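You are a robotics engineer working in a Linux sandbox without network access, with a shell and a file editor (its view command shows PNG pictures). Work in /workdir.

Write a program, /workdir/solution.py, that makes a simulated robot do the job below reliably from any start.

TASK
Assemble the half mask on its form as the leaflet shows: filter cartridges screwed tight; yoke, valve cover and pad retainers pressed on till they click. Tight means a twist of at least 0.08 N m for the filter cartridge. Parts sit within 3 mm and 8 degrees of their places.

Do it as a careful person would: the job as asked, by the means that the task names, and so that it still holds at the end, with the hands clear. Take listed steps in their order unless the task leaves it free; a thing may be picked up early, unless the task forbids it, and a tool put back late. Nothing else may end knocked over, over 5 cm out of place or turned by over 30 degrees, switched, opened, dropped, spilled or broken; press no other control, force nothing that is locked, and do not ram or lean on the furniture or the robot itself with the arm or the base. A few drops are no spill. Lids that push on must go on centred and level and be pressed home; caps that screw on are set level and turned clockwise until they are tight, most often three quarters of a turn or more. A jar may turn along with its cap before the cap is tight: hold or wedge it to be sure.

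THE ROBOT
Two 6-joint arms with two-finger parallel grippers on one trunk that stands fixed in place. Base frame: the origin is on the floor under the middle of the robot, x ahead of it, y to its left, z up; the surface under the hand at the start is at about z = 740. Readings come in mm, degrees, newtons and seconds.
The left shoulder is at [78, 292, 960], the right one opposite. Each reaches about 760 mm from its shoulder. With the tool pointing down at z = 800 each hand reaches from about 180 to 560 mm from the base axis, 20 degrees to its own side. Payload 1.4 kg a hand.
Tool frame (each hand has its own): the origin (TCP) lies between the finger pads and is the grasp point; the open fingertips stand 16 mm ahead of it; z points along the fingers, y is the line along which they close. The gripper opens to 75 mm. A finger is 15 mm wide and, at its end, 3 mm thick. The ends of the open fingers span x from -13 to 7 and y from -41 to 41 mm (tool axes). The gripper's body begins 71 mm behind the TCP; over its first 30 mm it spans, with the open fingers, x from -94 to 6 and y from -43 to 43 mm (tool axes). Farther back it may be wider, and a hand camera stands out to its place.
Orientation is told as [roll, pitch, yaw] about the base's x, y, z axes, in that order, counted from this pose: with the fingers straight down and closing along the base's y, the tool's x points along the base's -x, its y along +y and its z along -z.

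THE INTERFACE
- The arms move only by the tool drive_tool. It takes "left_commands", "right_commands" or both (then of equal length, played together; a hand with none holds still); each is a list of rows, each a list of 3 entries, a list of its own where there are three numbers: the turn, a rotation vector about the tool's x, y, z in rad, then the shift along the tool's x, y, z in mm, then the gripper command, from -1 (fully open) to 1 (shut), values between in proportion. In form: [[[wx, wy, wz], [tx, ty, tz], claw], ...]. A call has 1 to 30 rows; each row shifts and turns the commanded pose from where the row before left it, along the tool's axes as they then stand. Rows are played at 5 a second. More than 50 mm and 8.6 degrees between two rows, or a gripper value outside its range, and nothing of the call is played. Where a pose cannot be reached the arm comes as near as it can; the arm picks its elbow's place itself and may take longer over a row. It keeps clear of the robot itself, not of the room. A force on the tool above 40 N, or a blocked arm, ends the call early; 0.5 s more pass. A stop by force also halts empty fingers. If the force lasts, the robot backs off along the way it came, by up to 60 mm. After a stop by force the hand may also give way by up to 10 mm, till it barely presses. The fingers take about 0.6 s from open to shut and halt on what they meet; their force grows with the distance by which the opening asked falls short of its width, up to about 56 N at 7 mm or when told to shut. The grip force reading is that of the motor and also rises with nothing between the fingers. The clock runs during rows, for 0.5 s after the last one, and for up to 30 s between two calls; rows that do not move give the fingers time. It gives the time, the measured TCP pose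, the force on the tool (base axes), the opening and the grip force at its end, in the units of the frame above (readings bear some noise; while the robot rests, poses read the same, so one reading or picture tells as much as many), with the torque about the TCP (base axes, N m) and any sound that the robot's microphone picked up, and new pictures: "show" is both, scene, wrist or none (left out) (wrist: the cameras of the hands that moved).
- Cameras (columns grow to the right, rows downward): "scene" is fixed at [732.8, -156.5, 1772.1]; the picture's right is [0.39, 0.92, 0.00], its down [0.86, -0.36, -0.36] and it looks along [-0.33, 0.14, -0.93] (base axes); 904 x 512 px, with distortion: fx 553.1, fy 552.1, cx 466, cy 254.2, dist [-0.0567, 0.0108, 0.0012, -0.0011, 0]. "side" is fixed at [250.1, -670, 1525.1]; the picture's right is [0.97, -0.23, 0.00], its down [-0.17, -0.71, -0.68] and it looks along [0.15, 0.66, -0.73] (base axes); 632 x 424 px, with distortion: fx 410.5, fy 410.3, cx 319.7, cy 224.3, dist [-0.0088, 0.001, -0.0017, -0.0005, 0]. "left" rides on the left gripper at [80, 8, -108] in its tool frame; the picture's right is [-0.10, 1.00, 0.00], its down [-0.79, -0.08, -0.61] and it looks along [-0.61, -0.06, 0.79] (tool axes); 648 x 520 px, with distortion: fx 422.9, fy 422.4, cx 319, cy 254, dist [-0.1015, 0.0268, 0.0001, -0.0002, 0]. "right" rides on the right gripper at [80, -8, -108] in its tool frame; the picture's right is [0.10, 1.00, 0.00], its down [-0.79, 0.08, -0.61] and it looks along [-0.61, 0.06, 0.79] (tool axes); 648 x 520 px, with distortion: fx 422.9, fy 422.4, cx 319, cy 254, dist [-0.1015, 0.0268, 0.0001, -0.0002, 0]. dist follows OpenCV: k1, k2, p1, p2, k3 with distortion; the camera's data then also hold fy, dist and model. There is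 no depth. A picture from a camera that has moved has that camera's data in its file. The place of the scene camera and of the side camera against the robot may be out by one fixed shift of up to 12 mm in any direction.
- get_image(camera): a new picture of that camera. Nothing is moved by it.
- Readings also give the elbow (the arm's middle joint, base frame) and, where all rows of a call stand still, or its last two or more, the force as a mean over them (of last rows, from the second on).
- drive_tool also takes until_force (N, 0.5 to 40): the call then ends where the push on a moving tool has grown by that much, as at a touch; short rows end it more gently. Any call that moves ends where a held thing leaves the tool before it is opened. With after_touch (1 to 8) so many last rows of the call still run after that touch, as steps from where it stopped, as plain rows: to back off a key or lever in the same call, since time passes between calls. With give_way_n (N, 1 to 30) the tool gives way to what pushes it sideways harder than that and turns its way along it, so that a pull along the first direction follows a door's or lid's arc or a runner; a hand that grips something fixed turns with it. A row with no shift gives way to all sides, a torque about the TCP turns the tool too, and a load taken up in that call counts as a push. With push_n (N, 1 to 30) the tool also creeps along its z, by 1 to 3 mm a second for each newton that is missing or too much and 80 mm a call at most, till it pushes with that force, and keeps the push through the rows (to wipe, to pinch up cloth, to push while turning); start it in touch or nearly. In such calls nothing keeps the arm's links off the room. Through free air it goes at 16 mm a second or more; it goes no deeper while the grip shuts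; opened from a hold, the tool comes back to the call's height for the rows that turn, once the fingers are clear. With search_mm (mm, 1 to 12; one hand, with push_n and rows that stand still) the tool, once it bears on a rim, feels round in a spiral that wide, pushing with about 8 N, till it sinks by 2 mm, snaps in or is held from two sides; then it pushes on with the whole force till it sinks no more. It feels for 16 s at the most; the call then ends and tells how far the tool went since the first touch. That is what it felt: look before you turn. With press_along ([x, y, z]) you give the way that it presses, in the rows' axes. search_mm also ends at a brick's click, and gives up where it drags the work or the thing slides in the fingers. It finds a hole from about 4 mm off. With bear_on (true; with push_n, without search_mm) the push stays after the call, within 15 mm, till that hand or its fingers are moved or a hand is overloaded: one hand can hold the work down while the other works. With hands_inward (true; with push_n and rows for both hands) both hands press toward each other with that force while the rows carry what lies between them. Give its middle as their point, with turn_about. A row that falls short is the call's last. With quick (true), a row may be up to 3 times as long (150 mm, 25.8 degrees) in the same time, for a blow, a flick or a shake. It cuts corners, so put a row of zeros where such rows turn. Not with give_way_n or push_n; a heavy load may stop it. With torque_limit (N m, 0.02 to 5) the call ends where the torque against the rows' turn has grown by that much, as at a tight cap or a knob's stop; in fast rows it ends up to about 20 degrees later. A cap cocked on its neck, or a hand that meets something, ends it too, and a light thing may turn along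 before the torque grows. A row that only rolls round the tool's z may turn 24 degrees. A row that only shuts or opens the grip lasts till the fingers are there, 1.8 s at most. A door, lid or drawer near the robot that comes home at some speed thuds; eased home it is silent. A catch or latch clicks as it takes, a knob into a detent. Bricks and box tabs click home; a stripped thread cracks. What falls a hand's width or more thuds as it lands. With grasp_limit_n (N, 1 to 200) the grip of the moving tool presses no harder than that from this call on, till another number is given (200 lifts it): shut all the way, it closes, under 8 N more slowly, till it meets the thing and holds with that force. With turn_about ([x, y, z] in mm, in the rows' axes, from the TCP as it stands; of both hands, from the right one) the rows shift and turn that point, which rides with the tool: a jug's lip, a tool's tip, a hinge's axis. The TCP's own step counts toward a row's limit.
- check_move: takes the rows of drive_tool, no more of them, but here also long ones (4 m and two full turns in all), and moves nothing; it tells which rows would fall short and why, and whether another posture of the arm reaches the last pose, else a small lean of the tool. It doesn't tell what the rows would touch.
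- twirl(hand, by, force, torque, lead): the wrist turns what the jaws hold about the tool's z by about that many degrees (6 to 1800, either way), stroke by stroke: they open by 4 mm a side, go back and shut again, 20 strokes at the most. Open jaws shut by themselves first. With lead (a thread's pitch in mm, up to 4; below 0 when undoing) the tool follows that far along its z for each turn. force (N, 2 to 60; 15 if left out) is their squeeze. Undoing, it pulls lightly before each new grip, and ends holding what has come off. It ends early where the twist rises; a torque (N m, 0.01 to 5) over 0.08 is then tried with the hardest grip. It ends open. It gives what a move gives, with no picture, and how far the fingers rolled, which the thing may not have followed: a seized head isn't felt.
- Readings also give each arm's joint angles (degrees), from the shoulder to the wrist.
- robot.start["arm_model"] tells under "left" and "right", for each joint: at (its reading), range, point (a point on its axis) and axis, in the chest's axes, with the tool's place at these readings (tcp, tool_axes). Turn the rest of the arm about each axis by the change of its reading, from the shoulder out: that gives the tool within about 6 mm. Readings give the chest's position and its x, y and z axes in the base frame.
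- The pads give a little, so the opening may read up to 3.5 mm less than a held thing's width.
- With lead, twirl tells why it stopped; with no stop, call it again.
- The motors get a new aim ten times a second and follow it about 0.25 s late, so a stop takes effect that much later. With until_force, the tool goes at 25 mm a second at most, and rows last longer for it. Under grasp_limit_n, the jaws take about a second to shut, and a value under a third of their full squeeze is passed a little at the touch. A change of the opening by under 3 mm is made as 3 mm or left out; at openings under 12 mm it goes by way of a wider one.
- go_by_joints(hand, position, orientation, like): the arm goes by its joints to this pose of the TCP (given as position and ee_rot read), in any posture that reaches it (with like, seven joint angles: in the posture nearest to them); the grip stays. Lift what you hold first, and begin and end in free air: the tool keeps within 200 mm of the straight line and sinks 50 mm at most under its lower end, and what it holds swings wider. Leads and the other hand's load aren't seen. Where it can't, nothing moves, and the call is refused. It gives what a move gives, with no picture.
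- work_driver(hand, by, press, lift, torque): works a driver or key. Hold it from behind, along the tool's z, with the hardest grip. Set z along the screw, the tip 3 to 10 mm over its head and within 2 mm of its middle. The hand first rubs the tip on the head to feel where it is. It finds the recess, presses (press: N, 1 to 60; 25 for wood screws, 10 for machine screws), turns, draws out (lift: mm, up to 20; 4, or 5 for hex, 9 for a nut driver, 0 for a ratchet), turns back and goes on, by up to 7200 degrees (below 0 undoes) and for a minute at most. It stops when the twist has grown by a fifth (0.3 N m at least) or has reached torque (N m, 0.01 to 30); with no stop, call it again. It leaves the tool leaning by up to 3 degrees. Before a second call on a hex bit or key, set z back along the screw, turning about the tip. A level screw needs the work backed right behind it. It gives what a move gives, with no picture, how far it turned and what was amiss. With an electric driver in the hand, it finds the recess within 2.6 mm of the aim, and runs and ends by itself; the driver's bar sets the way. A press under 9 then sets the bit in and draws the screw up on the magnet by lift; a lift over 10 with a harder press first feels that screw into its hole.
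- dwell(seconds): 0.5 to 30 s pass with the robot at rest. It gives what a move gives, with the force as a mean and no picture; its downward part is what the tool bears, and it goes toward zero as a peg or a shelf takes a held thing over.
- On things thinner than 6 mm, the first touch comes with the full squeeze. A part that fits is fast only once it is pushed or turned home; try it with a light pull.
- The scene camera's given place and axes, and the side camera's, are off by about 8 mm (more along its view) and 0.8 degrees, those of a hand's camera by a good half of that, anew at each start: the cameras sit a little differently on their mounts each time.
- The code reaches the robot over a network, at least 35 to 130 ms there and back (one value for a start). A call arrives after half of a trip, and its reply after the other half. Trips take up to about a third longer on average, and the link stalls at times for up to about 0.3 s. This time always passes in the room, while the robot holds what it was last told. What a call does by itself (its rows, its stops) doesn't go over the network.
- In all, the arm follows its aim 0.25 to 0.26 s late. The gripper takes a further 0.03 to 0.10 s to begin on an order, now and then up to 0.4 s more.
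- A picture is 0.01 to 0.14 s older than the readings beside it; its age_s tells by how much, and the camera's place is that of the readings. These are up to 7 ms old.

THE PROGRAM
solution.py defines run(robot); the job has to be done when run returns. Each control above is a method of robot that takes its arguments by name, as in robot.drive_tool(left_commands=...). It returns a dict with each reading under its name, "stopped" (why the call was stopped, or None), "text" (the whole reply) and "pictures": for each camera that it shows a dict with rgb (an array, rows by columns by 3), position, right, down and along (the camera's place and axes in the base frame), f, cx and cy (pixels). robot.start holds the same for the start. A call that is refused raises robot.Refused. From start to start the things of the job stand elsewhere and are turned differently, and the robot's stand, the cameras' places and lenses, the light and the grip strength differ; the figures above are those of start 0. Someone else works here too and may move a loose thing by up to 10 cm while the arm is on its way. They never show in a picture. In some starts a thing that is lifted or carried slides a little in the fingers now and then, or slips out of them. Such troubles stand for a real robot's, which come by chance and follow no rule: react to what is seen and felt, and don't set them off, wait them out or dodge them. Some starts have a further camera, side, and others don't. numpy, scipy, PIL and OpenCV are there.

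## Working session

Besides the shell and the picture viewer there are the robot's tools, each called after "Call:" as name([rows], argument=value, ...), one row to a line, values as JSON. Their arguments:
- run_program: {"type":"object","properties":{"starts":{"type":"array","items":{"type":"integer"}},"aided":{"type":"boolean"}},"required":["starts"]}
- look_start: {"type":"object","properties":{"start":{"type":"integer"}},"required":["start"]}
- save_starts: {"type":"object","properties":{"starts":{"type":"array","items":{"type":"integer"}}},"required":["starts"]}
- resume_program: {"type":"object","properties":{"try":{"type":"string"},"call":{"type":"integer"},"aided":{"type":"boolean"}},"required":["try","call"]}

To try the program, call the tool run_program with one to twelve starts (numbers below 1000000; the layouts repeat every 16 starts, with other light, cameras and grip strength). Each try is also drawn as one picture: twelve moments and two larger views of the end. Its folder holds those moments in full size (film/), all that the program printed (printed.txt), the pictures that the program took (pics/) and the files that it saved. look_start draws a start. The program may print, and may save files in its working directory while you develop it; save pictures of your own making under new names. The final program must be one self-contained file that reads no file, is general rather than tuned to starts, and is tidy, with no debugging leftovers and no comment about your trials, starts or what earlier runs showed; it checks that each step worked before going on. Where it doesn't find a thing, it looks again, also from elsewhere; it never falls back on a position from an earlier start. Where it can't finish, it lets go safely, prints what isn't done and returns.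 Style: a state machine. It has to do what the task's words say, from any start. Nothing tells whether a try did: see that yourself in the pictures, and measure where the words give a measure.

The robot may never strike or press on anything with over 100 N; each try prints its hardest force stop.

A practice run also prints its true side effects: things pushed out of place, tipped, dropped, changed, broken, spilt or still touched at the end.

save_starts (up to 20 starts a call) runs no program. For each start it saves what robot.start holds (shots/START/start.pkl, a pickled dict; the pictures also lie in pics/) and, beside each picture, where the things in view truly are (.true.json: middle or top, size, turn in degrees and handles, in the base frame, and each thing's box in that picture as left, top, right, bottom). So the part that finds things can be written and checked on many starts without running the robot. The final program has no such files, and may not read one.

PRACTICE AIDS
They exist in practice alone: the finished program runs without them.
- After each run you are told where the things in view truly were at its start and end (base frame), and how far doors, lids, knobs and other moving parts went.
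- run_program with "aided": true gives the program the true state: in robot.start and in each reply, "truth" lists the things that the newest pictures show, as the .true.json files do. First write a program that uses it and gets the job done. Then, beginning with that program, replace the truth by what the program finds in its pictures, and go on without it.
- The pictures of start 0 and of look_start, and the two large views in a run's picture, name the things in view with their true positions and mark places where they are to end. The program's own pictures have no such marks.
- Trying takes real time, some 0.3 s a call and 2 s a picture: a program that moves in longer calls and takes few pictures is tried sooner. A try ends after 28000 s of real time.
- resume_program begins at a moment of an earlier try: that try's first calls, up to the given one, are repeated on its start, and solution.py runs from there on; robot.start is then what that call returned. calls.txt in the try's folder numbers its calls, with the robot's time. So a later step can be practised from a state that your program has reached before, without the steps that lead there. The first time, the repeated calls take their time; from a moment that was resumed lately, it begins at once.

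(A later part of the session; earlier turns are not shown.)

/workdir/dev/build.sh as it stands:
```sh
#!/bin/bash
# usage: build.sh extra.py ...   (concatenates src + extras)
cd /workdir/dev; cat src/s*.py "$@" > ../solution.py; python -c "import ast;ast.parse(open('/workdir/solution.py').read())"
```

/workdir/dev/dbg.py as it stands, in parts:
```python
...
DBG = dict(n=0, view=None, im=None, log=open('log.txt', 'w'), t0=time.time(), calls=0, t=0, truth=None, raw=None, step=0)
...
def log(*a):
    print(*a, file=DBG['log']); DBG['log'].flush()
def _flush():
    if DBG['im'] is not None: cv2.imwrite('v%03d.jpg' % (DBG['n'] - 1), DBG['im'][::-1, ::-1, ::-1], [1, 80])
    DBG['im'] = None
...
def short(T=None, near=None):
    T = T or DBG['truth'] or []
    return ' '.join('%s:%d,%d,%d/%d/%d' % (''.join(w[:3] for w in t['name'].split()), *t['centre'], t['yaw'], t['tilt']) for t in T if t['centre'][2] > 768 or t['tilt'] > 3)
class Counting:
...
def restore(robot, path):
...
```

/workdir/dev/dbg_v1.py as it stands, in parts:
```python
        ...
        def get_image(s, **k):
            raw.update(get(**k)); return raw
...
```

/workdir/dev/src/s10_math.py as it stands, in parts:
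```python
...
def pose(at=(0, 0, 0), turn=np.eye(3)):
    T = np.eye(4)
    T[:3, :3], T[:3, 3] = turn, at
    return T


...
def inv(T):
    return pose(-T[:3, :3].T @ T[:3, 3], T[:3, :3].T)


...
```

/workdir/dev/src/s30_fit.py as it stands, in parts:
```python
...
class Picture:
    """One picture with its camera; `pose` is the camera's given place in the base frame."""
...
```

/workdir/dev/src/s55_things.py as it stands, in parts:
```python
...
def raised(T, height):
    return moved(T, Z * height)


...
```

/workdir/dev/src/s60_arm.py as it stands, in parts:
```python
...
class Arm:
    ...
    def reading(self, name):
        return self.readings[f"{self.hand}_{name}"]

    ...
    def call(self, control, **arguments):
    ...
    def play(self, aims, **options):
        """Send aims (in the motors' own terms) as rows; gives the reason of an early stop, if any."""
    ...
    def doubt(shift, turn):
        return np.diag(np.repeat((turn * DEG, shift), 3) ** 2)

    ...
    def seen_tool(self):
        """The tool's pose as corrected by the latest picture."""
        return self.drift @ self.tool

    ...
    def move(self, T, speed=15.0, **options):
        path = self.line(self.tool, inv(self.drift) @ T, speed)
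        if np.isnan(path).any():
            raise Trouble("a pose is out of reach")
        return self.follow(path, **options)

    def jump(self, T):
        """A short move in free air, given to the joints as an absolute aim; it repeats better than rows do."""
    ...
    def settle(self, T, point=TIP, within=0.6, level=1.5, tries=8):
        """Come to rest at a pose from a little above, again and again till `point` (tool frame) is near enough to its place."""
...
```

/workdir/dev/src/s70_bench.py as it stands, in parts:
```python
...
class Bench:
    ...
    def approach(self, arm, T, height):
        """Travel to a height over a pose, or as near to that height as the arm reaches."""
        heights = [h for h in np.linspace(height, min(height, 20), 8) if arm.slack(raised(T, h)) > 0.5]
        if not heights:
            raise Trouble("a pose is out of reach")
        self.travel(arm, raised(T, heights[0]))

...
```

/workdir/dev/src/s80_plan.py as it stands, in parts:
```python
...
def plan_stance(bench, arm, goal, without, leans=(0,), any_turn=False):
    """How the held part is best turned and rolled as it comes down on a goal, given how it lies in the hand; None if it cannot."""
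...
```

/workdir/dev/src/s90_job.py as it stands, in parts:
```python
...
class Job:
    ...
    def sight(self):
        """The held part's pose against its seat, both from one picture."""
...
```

View /workdir/runs/038_start2/pics/004_scene.png

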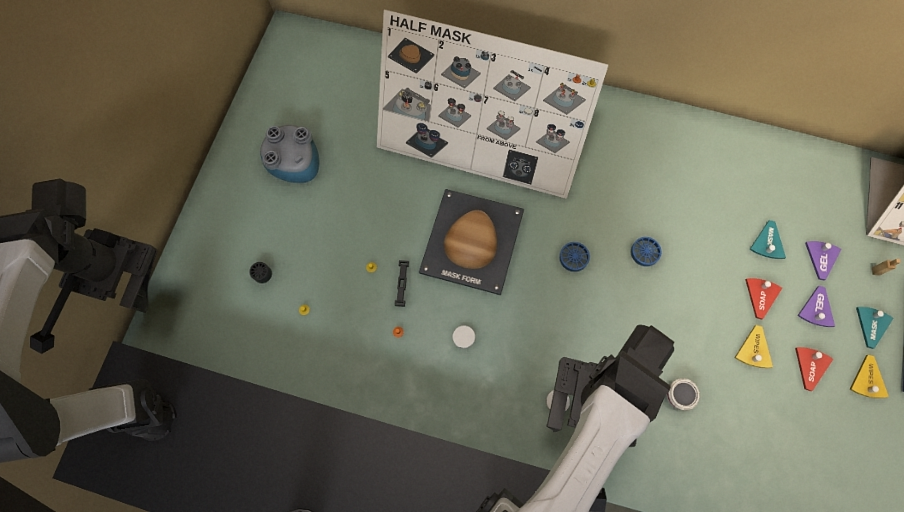

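```bash
cd /workdir/dev; cat > cfg.py <<'E'
def run(robot):
    robot = Counting(robot); job = DBG['job'] = restore(robot, '/workdir/runs/041_start2/state_200.pkl')
    b, a, seat = job.bench, job.arm, job.seat
    stance = plan_stance(b, a, seat.place, [seat.base.part], seat.leans)
    at = lambda h, off=(0, 0): seat.place @ pose((*off, h)) @ stance @ inv(a.in_hand)
    b.approach(a, at(0), 30); job.sight()
    def cam():
        return Picture(robot.get_image(camera=a.hand)['pictures'][a.hand]).pose @ inv(a.mount)
    for k in range(8):
        a.jump(at(20)); a.jump(at(15)); r0 = a.read; c0 = cam(); a.call('dwell', seconds=.5); r1 = a.read; c1 = cam(); a.play([a.aim] * 3); r2 = a.read; c2 = cam()
        log('CREEP', *[(x - c1)[:3, 3].round(1) for x in (r0, c0, r1, r2, c2)])
    for off in ((1.2, 0), (0, 1.2), (-1.2, 0), (0, -1.2), (1, 1)):
        for _ in range(2): a.settle(at(15, off), a.in_hand[:3, 3], .6, 2); job.sight()
        a.move(at(6, off), speed=3, free=False); E = job.sight(); t0 = DBG['t']
        stop = a.play([a.aim] * 3, push_n=6, search_mm=3, press_along=(a.seen_tool()[:3, :3].T @ -Z).tolist())
        log('SEARCH', off, stop, DBG['t'] - t0, a.reading('force')); E = job.sight(); log(short())
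        if 'snap' in a.heard: break
        a.aim, a.aim_doubt = a.read, a.doubt(10, 2)
        a.jump(raised(a.seen_tool(), 6)); a.jump(raised(a.seen_tool(), 10)); job.sight()
    _flush()
E
./build.sh dbg.py cfg.py
```

```text
(no output)
```

Call:
resume_program(try="041_start2", call=200, aided=true)

```text
start 2: the program ran to its end; ended at 543 s after 155 calls; force stops 0; side effects: hm yoke is still touched; picture: runs/042_start2/film.png
truly, at the start (base frame, mm): mask facepiece middle [633.0, 300.0, 773.0], turned 149.0 degrees; inlet valve middle [327.0, 161.0, 748.0], turned -161.0 degrees; inlet valve middle [446.0, 60.0, 748.0], turned 131.0 degrees; outlet valve middle [335.0, -32.0, 748.0], turned -93.0 degrees; dust pad middle [288.0, -360.0, 745.0], turned -158.0 degrees; dust pad middle [359.0, -157.0, 745.0], turned -48.0 degrees; valve cover middle [373.0, 268.0, 752.0], turned 112.0 degrees; strap yoke middle [429.0, -10.0, 746.0], turned -168.0 degrees; filter cartridge middle [326.0, -487.0, 758.0], turned -140.0 degrees; pad retainer middle [625.0, -466.0, 747.0], turned -179.0 degrees; filter cartridge middle [360.0, -580.0, 758.0], turned -178.0 degrees; pad retainer middle [575.0, -328.0, 747.0], turned 55.0 degrees
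truly, at the end (base frame, mm): mask facepiece middle [554.0, -120.0, 783.0], turned -90.0 degrees; inlet valve middle [327.0, 161.0, 748.0], turned -161.0 degrees; inlet valve middle [446.0, 60.0, 748.0], turned 131.0 degrees; outlet valve middle [335.0, -32.0, 748.0], turned -93.0 degrees; dust pad middle [288.0, -360.0, 745.0], turned -158.0 degrees; dust pad middle [359.0, -157.0, 745.0], turned -48.0 degrees; valve cover middle [373.0, 268.0, 752.0], turned 112.0 degrees; strap yoke middle [594.0, -120.0, 831.0], turned -91.0 degrees; filter cartridge middle [326.0, -487.0, 758.0], turned -140.0 degrees; pad retainer middle [625.0, -466.0, 747.0], turned -179.0 degrees; filter cartridge middle [360.0, -580.0, 758.0], turned -178.0 degrees; pad retainer middle [575.0, -328.0, 747.0], turned 55.0 degrees; leaflet middle [797.0, -77.0, 873.0], turned -91.0 degrees
```

```bash
cd /workdir/runs; grep -v "mount/creep\| see \| load \|settle" 042_start2/log.txt | cut -c1-330
```

```text
   sight [-1.26  3.06 25.92] [-7.3  0.4  0.2]
CREEP [ 0.1 -0.7  1.2] [ 0.4 -0.3  1.6] [-0.7 -0.4 -0.3] [-0.7 -0.4 -0.3] [ 0.  -0.  -0.1]
CREEP [-0.6 -0.5 -0.5] [ 0.  -0.  -0.1] [-0.5 -0.8 -0.3] [-0.5 -0.8 -0.3] [ 0. -0. -0.]
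CREEP [-0.5 -0.8  0.3] [0.  0.  0.1] [-0.6 -0.6 -0. ] [-0.6 -0.6 -0. ] [0. 0. 0.]
CREEP [-0.9  0.  -0. ] [ 0. -0. -0.] [-0.7 -0.4  0.1] [-0.8 -0.4  0.1] [-0. -0. -0.]
CREEP [-0.4 -0.2 -0.3] [ 0.2 -0.  -0.2] [-0.4 -0.2 -0.2] [-0.4 -0.2 -0.2] [-0.  -0.  -0.1]
CREEP [-0.1 -1.2 -0.2] [ 0.2 -0.3 -0. ] [-0.5 -0.4 -0.3] [-0.5 -0.4 -0.3] [0. 0. 0.]
CREEP [-0.4 -0.6  0.1] [ 0.1 -0.2  0.1] [-0.5 -0.3 -0.1] [-0.5 -0.3 -0.1] [0. 0. 0.]
CREEP [-0.4 -0.3 -0.2] [0.  0.  0.1] [-0.4 -0.3 -0.4] [-0.5 -0.3 -0.4] [-0.  -0.  -0.1]
   sight [ 0.54 -0.8  16.06] [-8.2 -0.  -0.1]
   sight [ 1.14 -0.41 15.09] [-8. -0. -0.]
   sight [ 1.51 -1.23 10.15] [-8.2 -0.  -0.1]
  t=447 c279 STOPPED stopped in row 3 (right hand): it sank and bears again, or is held from two sides; the commanded pose is now the measured one
  t=447 c279 reply {'the right tool went since the first touch': [-1.7, -1.2, -5.0], 'stopped in row 3 (right hand)': 'it sank and bears again, or is held from two sides; the commanded pose is now the measured one'}
SEARCH (1.2, 0) stopped in row 3 (right hand): it sank and bears again, or is held from two sides; the commanded pose is now the measured one 10.599999999999966 [3.8, 0.8, 3.1]
   sight [-0.65  0.21  5.16] [-5.9  1.6 -1.7]
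masfac:553,-120,783/-90/0 stryok:594,-120,813/-92/6 lea:797,-77,873/-91/0
   sight [-0.41  1.25 23.22] [-5.8  1.5 -1.7]
   sight [ 2.23  0.86 16.25] [-8.  -0.   0.2]
   sight [-0.42  1.32 13.61] [-8.3  0.1  0.1]
   sight [0.43 0.46 9.42] [-8.2 -0.2 -0.2]
  t=471 c304 STOPPED stopped in row 3 (right hand): it sank and bears again, or is held from two sides; the commanded pose is now the measured one
  t=471 c304 reply {'the right tool went since the first touch': [0.7, -0.4, -3.8], 'stopped in row 3 (right hand)': 'it sank and bears again, or is held from two sides; the commanded pose is now the measured one'}
SEARCH (0, 1.2) stopped in row 3 (right hand): it sank and bears again, or is held from two sides; the commanded pose is now the measured one 5.699999999999989 [2.9, 1.7, 3.2]
   sight [0.26 0.15 5.5 ] [-6.2 -1.1 -1.4]
masfac:554,-120,783/-90/0 stryok:594,-120,813/-92/6 lea:797,-77,873/-91/0
   sight [-0.1   1.17 17.77] [-6.1 -1.1 -1.4]
   sight [-2.49 -0.3  15.08] [-8.1 -0.1 -0.1]
   sight [-1.73 -0.76 16.3 ] [-8.2 -0.1 -0.1]
   sight [-0.9  -0.24  8.76] [-8.2  0.1  0.2]
  t=500 c321 reply {'the right tool went since the first touch': [0.2, 0.4, -3.3]}
SEARCH (-1.2, 0) None 18.0 [1.9, -2.5, 9.6]
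   sight [ 0.05 -0.06  2.11] [-7.2 -0.8 -0.8]
masfac:554,-120,783/-90/0 stryok:595,-120,810/-91/7 lea:797,-77,873/-91/0
   sight [-0.62  1.74 16.92] [-6.6 -0.7 -0.7]
   sight [-0.81 -1.12 13.92] [-7.9  0.1 -0.2]
   sight [ 1.16 -1.14 16.32] [-8.3 -0.1  0.1]
   sight [ 1.18 -1.89 10.71] [-8.1 -0.1  0.2]
  t=526 c338 STOPPED stopped in row 3 (right hand): it sank and bears again, or is held from two sides; the commanded pose is now the measured one
  t=526 c338 reply {'the right tool went since the first touch': [-1.9, -1.6, -2.4], 'stopped in row 3 (right hand)': 'it sank and bears again, or is held from two sides; the commanded pose is now the measured one'}
SEARCH (0, -1.2) stopped in row 3 (right hand): it sank and bears again, or is held from two sides; the commanded pose is now the measured one 14.199999999999932 [-3.8, -1.0, -0.4]
   sight [-0.54  0.88  7.7 ] [-3.4  1.1 -1.8]
masfac:553,-120,783/-90/0 stryok:594,-120,816/-92/4 lea:797,-77,873/-91/0
   sight [ 0.95  0.54 35.64] [-4.4  0.9 -1.8]
   sight [ 1.37 -2.88 14.03] [-8.3 -0.1 -0. ]
   sight [ 0.5   0.72 14.19] [-8.   0.1 -0.1]
   sight [1.08 0.38 9.39] [-8.4 -0.   0.3]
  t=541 c351 STOPPED stopped in row 3 (right hand): it sank and bears again, or is held from two sides; the commanded pose is now the measured one
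  t=541 c351 reply {'the right tool went since the first touch': [1.2, -0.4, -2.3], 'stopped in row 3 (right hand)': 'it sank and bears again, or is held from two sides; the commanded pose is now the measured one'}
SEARCH (1, 1) stopped in row 3 (right hand): it sank and bears again, or is held from two sides; the commanded pose is now the measured one 6.300000000000068 [3.6, 0.9, 2.0]
   sight [0.08 0.09 7.22] [-7.7 -0.9 -0.9]
masfac:554,-120,784/-90/0 stryok:595,-120,815/-91/8 lea:797,-77,873/-91/0
   sight [ 0.18  0.6  23.9 ] [-7.6 -0.9 -0.9]
```

```bash
cd /workdir/dev; wc -l src/*
```

```text
   85 src/s10_math.py
  129 src/s20_shape.py
  159 src/s25_parts.py
  187 src/s30_fit.py
   54 src/s40_kinematics.py
   72 src/s50_map.py
  121 src/s55_things.py
  227 src/s60_arm.py
  152 src/s65_search.py
  263 src/s70_bench.py
  135 src/s80_plan.py
  319 src/s90_job.py
 1903 total
```

```bash
cd /workdir/dev; cat src/s90_job.py
```

```text
# ---------------------------------------------------------------- the job

def leaflet_seats(form):
    """The seats in the leaflet's order."""
    stand = Seat(FORM, None, (0, 0, 0), 0)
    stand.part = form
    mask = Seat(FACEPIECE, stand, (0, 0, PLATE[2]), 16, within=1.2)
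    sides = [PORTS["left"], PORTS["right"]]
    cartridges = [Seat(CARTRIDGE, mask, (*port, 57.6), 9, rest=6, within=0.5, screwed=True) for port in sides]
    return [mask,
            Seat(YOKE, mask, (*LUG, 52), 10.1, rest=1.2, yaw=90, within=0.6, span=21, leans=tuple(range(-20, 21, 4))),
            Seat(OUTLET, mask, (*PORTS["chin"], 62.8), 4.2),
            *[Seat(INLET, mask, (*port, 62.8), 4.2) for port in sides],
            Seat(COVER, mask, (*PORTS["chin"], 58.5), 8.4, rest=1.2, span=10),
            *cartridges,
            *[Seat(PAD, cartridge, (0, 0, 32), 4, within=0.8) for cartridge in cartridges],
            *[Seat(RETAINER, cartridge, (0, 0, 31.8), 5, rest=1.2, span=10) for cartridge in cartridges]]


State = enum.Enum("State", "SURVEY CALIBRATE CHOOSE FETCH STAGE OFFER INSPECT PRESS SCREW RECOVER FINISH END")


class Job:
    """The state machine. Each state is a method that gives the next state; a Trouble leads to RECOVER."""

    PATIENCE = 8

    def __init__(self, robot):
        self.robot = robot
        self.bench = Bench(robot, [FORM, LEAFLET, FACEPIECE, YOKE, OUTLET, INLET, INLET, COVER] + 2 * [CARTRIDGE, PAD, RETAINER])
        self.seats = leaflet_seats(self.bench.all(FORM)[0])
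        self.state, self.calibrated = State.SURVEY, False
        self.arm, self.thing, self.carry, self.clicked = None, None, None, False

    @property
    def seat(self):
        return next((seat for seat in self.seats if not seat.done), None)

    def step(self):
        try:
            self.state = getattr(self, self.state.name.lower())()
        except (Trouble, self.robot.Refused) as trouble:
            print(f"{self.state.name}: {trouble}")
            if self.state is State.FINISH:
                self.state = State.END
            elif self.seat is None or self.seat.troubles >= self.PATIENCE:
                self.state = State.FINISH
            else:
                self.seat.troubles += 1
                self.state = State.RECOVER

    # ---- finding the parts

    def survey(self):
        self.bench.survey([kind for kind in (FORM, self.seat.kind) if not self.bench.all(kind, "fixed") or kind is not FORM])
        if not self.bench.all(FORM, "fixed"):
            raise Trouble("the form is not to be seen")
        return State.CHOOSE if self.calibrated else State.CALIBRATE

    def calibrate(self):
        """Each hand looks at the form from several sides, which tells its camera's place and its joints' offsets."""
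        bench, form = self.bench, self.bench.all(FORM)[0]
        for arm in bench.arms.values():
            found = 0
            for turn, distance in ((0, 290), (-35, 270), (35, 250)):
                view = bench.look_at(arm, raised(form.place, 20)[:3, 3], turn, distance)
                found += bool(view and form in bench.see_all(arm, view))
            if not found:
                raise Trouble("the form is not where it seemed to be")
        self.calibrated = True
        return State.CHOOSE

    def choose(self):
        seat = self.seat
        if seat is None:
            return State.FINISH
        if seat.part:
            return State.INSPECT
        plans = [(plan_carry(self.bench, thing, seat), thing) for thing in self.bench.all(seat.kind, "loose")]
        if not plans:
            raise Trouble(f"no {seat.kind.name} is to be seen")
        self.carry, self.thing = max(plans, key=lambda plan: plan[0].score)
        if self.carry.score < -90:
            raise Trouble(f"the {seat.kind.name} is out of reach")
        self.arm = self.bench.use(self.carry.arm)
        return State.FETCH

    # ---- carrying

    def fetch(self):
        bench, arm, thing = self.bench, self.arm, self.thing
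        kind, planned = thing.kind, thing.place
        grip, width, over = kind.grips[self.carry.grip], kind.widths[self.carry.grip], kind.height - kind.level
        arm.grip(opening(width))
        bench.approach(arm, thing.place @ grip, over + 45)
        if not bench.see_anew(arm, arm.view(), thing):
            bench.mirages.append((kind, thing.place[:3, 3]))
            thing.state = "missing"
            raise Trouble(f"the {kind.name} is not where it was")
        if np.any(np.greater(apart(planned, thing.place), 6)):
            return State.CHOOSE
        for height in (over + 8, 0, 0, 0, 0):
            if apart(arm.seen_tool(), thing.place @ grip)[0] < 1.5:
                break
            arm.settle(raised(thing.place @ grip, height), within=2.5 if height else 1.0, level=3.0 if height else 1.3, tries=4)
            thing.loosen(0.3)
            if not bench.see(arm, arm.view(), thing) and height:
                raise Trouble(f"the {kind.name} is not where it was")
        arm.take(thing, grip, width)
        arm.move(raised(arm.seen_tool(), 25), speed=8)
        bench.see_load(arm, arm.view())
        return State.OFFER if self.carry.spot is None else State.STAGE

    def stage(self):
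        """Set the held part down on the table, where it can be gripped anew."""
        bench, arm, thing, spot = self.bench, self.arm, self.arm.load, self.carry.spot
        stance = plan_stance(bench, arm, spot, [])
        if stance is None:
            stance = plan_stance(bench, arm, spot, [], any_turn=True)
        if stance is None:
            raise Trouble(f"the {thing.kind.name} cannot be set down")
        bench.approach(arm, spot @ stance @ inv(arm.in_hand), 22)
        bench.see_load(arm, arm.view())
        arm.move(raised(spot, -5) @ stance @ inv(arm.in_hand), speed=3, free=False)
        place = arm.seen_tool() @ arm.in_hand
        arm.let_go(16)
        thing.stands(upright((*place[:2, 3], bench.room.table), yaw_of(place)), 2.5)
        arm.move(raised(arm.seen_tool(), 28), speed=5)
        bench.see_anew(arm, arm.view(), thing)
        return State.CHOOSE

    def sight(self):
        """The held part's pose against its seat, both from one picture."""
        bench, arm, seat = self.bench, self.arm, self.seat
        for _ in range(3):
            view = arm.view()
            base, load = bench.see(arm, view, seat.base.part), bench.see_load(arm, view)
            if base and load:
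                return inv(seat.place) @ arm.seen_tool() @ arm.in_hand
            seat.base.part.loosen(2, 0.5)
        raise Trouble(f"the {seat.kind.name} or its seat is not to be seen")

    def align(self, stance, height):
        """Bring the held part to rest right over its seat."""
        arm, seat = self.arm, self.seat
        for tries in range(9):
            arm.settle(raised(seat.place, height) @ stance @ inv(arm.in_hand), arm.in_hand[:3, 3], seat.within, 2.0)
            miss = self.sight()[:3, 3] - height * Z
            if np.hypot(*miss[:2]) < seat.within + 0.04 * tries and abs(miss[2]) < 2.8:
                return
        raise Trouble(f"the {seat.kind.name} does not come to rest over its seat")

    def offer(self):
        """Put the held part on its seat. A cartridge is let go just over its thread, which would else catch it with a jolt."""
        bench, arm, seat = self.bench, self.arm, self.seat
        stance = plan_stance(bench, arm, seat.place, [seat.base.part], seat.leans)
        if stance is None:
            raise Trouble(f"the {seat.kind.name} lies badly in the hand")
        seat.base.part.loosen(0.5, 0.2)
        bench.approach(arm, seat.place @ stance @ inv(arm.in_hand), seat.mouth + 20)
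        if seat.screwed:
            arm.grip(0, grasp_limit_n=10)
        self.sight()
        arm.heard = ""
        for _ in range(6):
            self.align(stance, seat.mouth + 5)
            if seat.screwed:
                break
            arm.move(raised(seat.place, seat.rest - 3) @ stance @ inv(arm.in_hand), speed=3, free=False)
            lie = self.sight()
            if lie[2, 3] < min(seat.mouth - 2.2, seat.rest + 2.5 + 0.25 * lean_of(stance)) and lean_of(lie) < 5 + lean_of(stance):
                break
            arm.move(raised(arm.seen_tool(), 12), speed=4)
        else:
            raise Trouble(f"the {seat.kind.name} does not go on")
        seat.part = arm.load
        arm.let_go(5 if seat.screwed else 11)
        seat.part.stands(raised(seat.place, seat.rest), 1, 2, "fixed")
        if seat.screwed:
            arm.grip(68)
        arm.move(raised(arm.seen_tool(), 25), speed=4)
        self.clicked = "snap" in arm.heard
        return State.INSPECT

    # ---- checking and fastening

    def measure(self, seat, arm, view):
        """A placed part's offset from its seat, both from one picture; None if either does not show."""
        seat.base.part.loosen(0.5, 0.2)
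        seat.part.stands(raised(seat.place, seat.rest / 2), 1.5, 1 + seat.rest / 2, "fixed")
        base, part = self.bench.see(arm, view, seat.base.part), self.bench.see(arm, view, seat.part)
        return inv(base.T @ seat.local) @ part.T if base and part else None

    def inspect(self):
        bench, arm, seat = self.bench, self.arm, self.seat
        for turn in (None, 0, 35, -35):
            view = arm.view() if turn is None else bench.look_at(arm, seat.place[:3, 3], turn, 210)
            lie = view and self.measure(seat, arm, view)
            if lie is not None and np.hypot(*lie[:2, 3]) < 2.5 and lie[2, 3] < seat.rest + 2.2:
                break
        else:
            seat.part.state, seat.part = "missing", None
            raise Trouble(f"the {seat.kind.name} is not on its seat")
        if seat.screwed or seat.span:
            return State.SCREW if seat.screwed else State.PRESS
        seat.done = True
        return State.CHOOSE

    def press(self):
        """Push with the fingertips, ever harder, till the part clicks."""
        bench, seat = self.bench, self.seat
        part, height = seat.part, seat.kind.height + seat.rest
        arm, axes = plan_push(bench, apply(seat.place, Z * height), seat.span, [part, seat.base.part],
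                              yaw_of(seat.base.part.place) if seat.kind.period else None)
        self.arm = bench.use(arm)

        def at(rise):
            return pose(apply(seat.place, Z * (height + rise)) - axes @ TIP, axes)

        arm.grip(seat.span)
        bench.approach(arm, at(0), 16)
        for _ in range(2):
            if not bench.see(arm, arm.view(), seat.base.part):
                raise Trouble(f"the seat of the {seat.kind.name} is not to be seen")
            arm.settle(at(5), TIP, 1.0, 2.5)
        arm.heard = ""
        arm.move(at(-1), speed=3, free=False)
        T, force, stop = at(-1), 0, None
        way = -Z + np.tan(5 * DEG) * unit((T[:3, 3] - waist(arm.hand)) * (1, 1, 0))
        for aim in (6, 10, 13, 16, 19, 22, 25, 30, 38):
            stop, force = arm.work([(T, way * f) for f in np.linspace(force, aim, 4)[1:]], TIP), aim
            if stop or "snap" in arm.heard or self.clicked and force > 12:
                break
        if not stop:
            arm.work([(T, way * f) for f in np.linspace(force, 0, 8)[1:]], TIP)
        arm.move(at(25))
        self.clicked |= "snap" in arm.heard
        lie = self.measure(seat, arm, arm.view())
        if not self.clicked or lie is None:
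            raise Trouble(f"the {seat.kind.name} did not click home")
        seat.done = True
        return State.CHOOSE

    def screw(self):
        """Turn a cartridge clockwise, stroke by stroke, till the twist stops the hand twice at the same place."""
        bench, seat = self.bench, self.seat
        part = seat.part
        arm, tilt, first, last = plan_strokes(bench, part)
        self.arm, home = bench.use(arm), part.kind.grip(0, 0, 0, tilt)
        point = apply(inv(home), 28 * Z)

        def at(azimuth):
            return upright(part.place[:3, 3], azimuth) @ home

        def stroke():
            start = yaw_of(arm.seen_tool() @ inv(home))
            arm.grip(0, grasp_limit_n=12)
            if abs(arm.width - part.kind.width + 1.5) > 5:
                raise Trouble("the fingers did not meet the cartridge")
            azimuths = start + (last - start) * eased(int(abs(last - start) / 3.6) + 1)
            arm.work([(at(start), -Z * force) for force in (2, 4)], point)
            stop = arm.work([(at(azimuth), -4 * Z) for azimuth in azimuths], point, torque_limit=0.25)
            end = yaw_of(arm.seen_tool() @ inv(home))
            if not stop:
                arm.work([(at(end), -Z * force) for force in (2, 0)], point)
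            arm.grip(68)
            arm.follow(joints_for(arm.hand, inv(arm.drift) @ np.array([at(a) for a in end + (first - end) * eased(int(abs(first - end) / 6) + 2)])))
            return start - end, stop

        arm.grip(68)
        bench.approach(arm, at(first), 28)
        turned_by, stops = 0.0, 0
        while stops < 2:
            lie = self.measure(seat, arm, arm.view())
            if lie is None or turned_by > 1300:
                raise Trouble("the cartridge does not draw down its thread")
            arm.settle(at(first), within=1.0, level=2.0, tries=3)
            angle, stop = stroke()
            turned_by, stops = turned_by + angle, (stops + 1 if angle < 25 else 1) if stop else 0
        arm.move(raised(arm.seen_tool(), 28), speed=6)
        lie = self.measure(seat, arm, arm.view())
        if lie is None or lie[2, 3] > 2:
            raise Trouble("the cartridge is stuck over its seat")
        seat.done = True
        return State.CHOOSE

    # ---- troubles and the end

    def recover(self):
        """Back off; a part that is still in the hand goes down on the table."""
        bench = self.bench
        for arm in bench.arms.values():
            if arm.load:
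                bench.back_off(arm)
                self.arm, self.carry = arm, Carry(spot=plan_spot(bench, arm))
                return State.STAGE
        if self.arm:
            self.arm.grip(min(75, self.arm.width + 12))
            bench.back_off(self.arm)
        return State.SURVEY

    def finish(self):
        for seat in self.seats:
            if not seat.done:
                print(f"Not done: the {seat.kind.name} is not fitted.")
        for arm in self.bench.arms.values():
            if arm.load:
                arm.let_go(12)
            self.bench.back_off(arm)
            self.bench.park(arm)
        return State.END


def run(robot):
    job = Job(robot)
    while job.state is not State.END:
        job.step()
```

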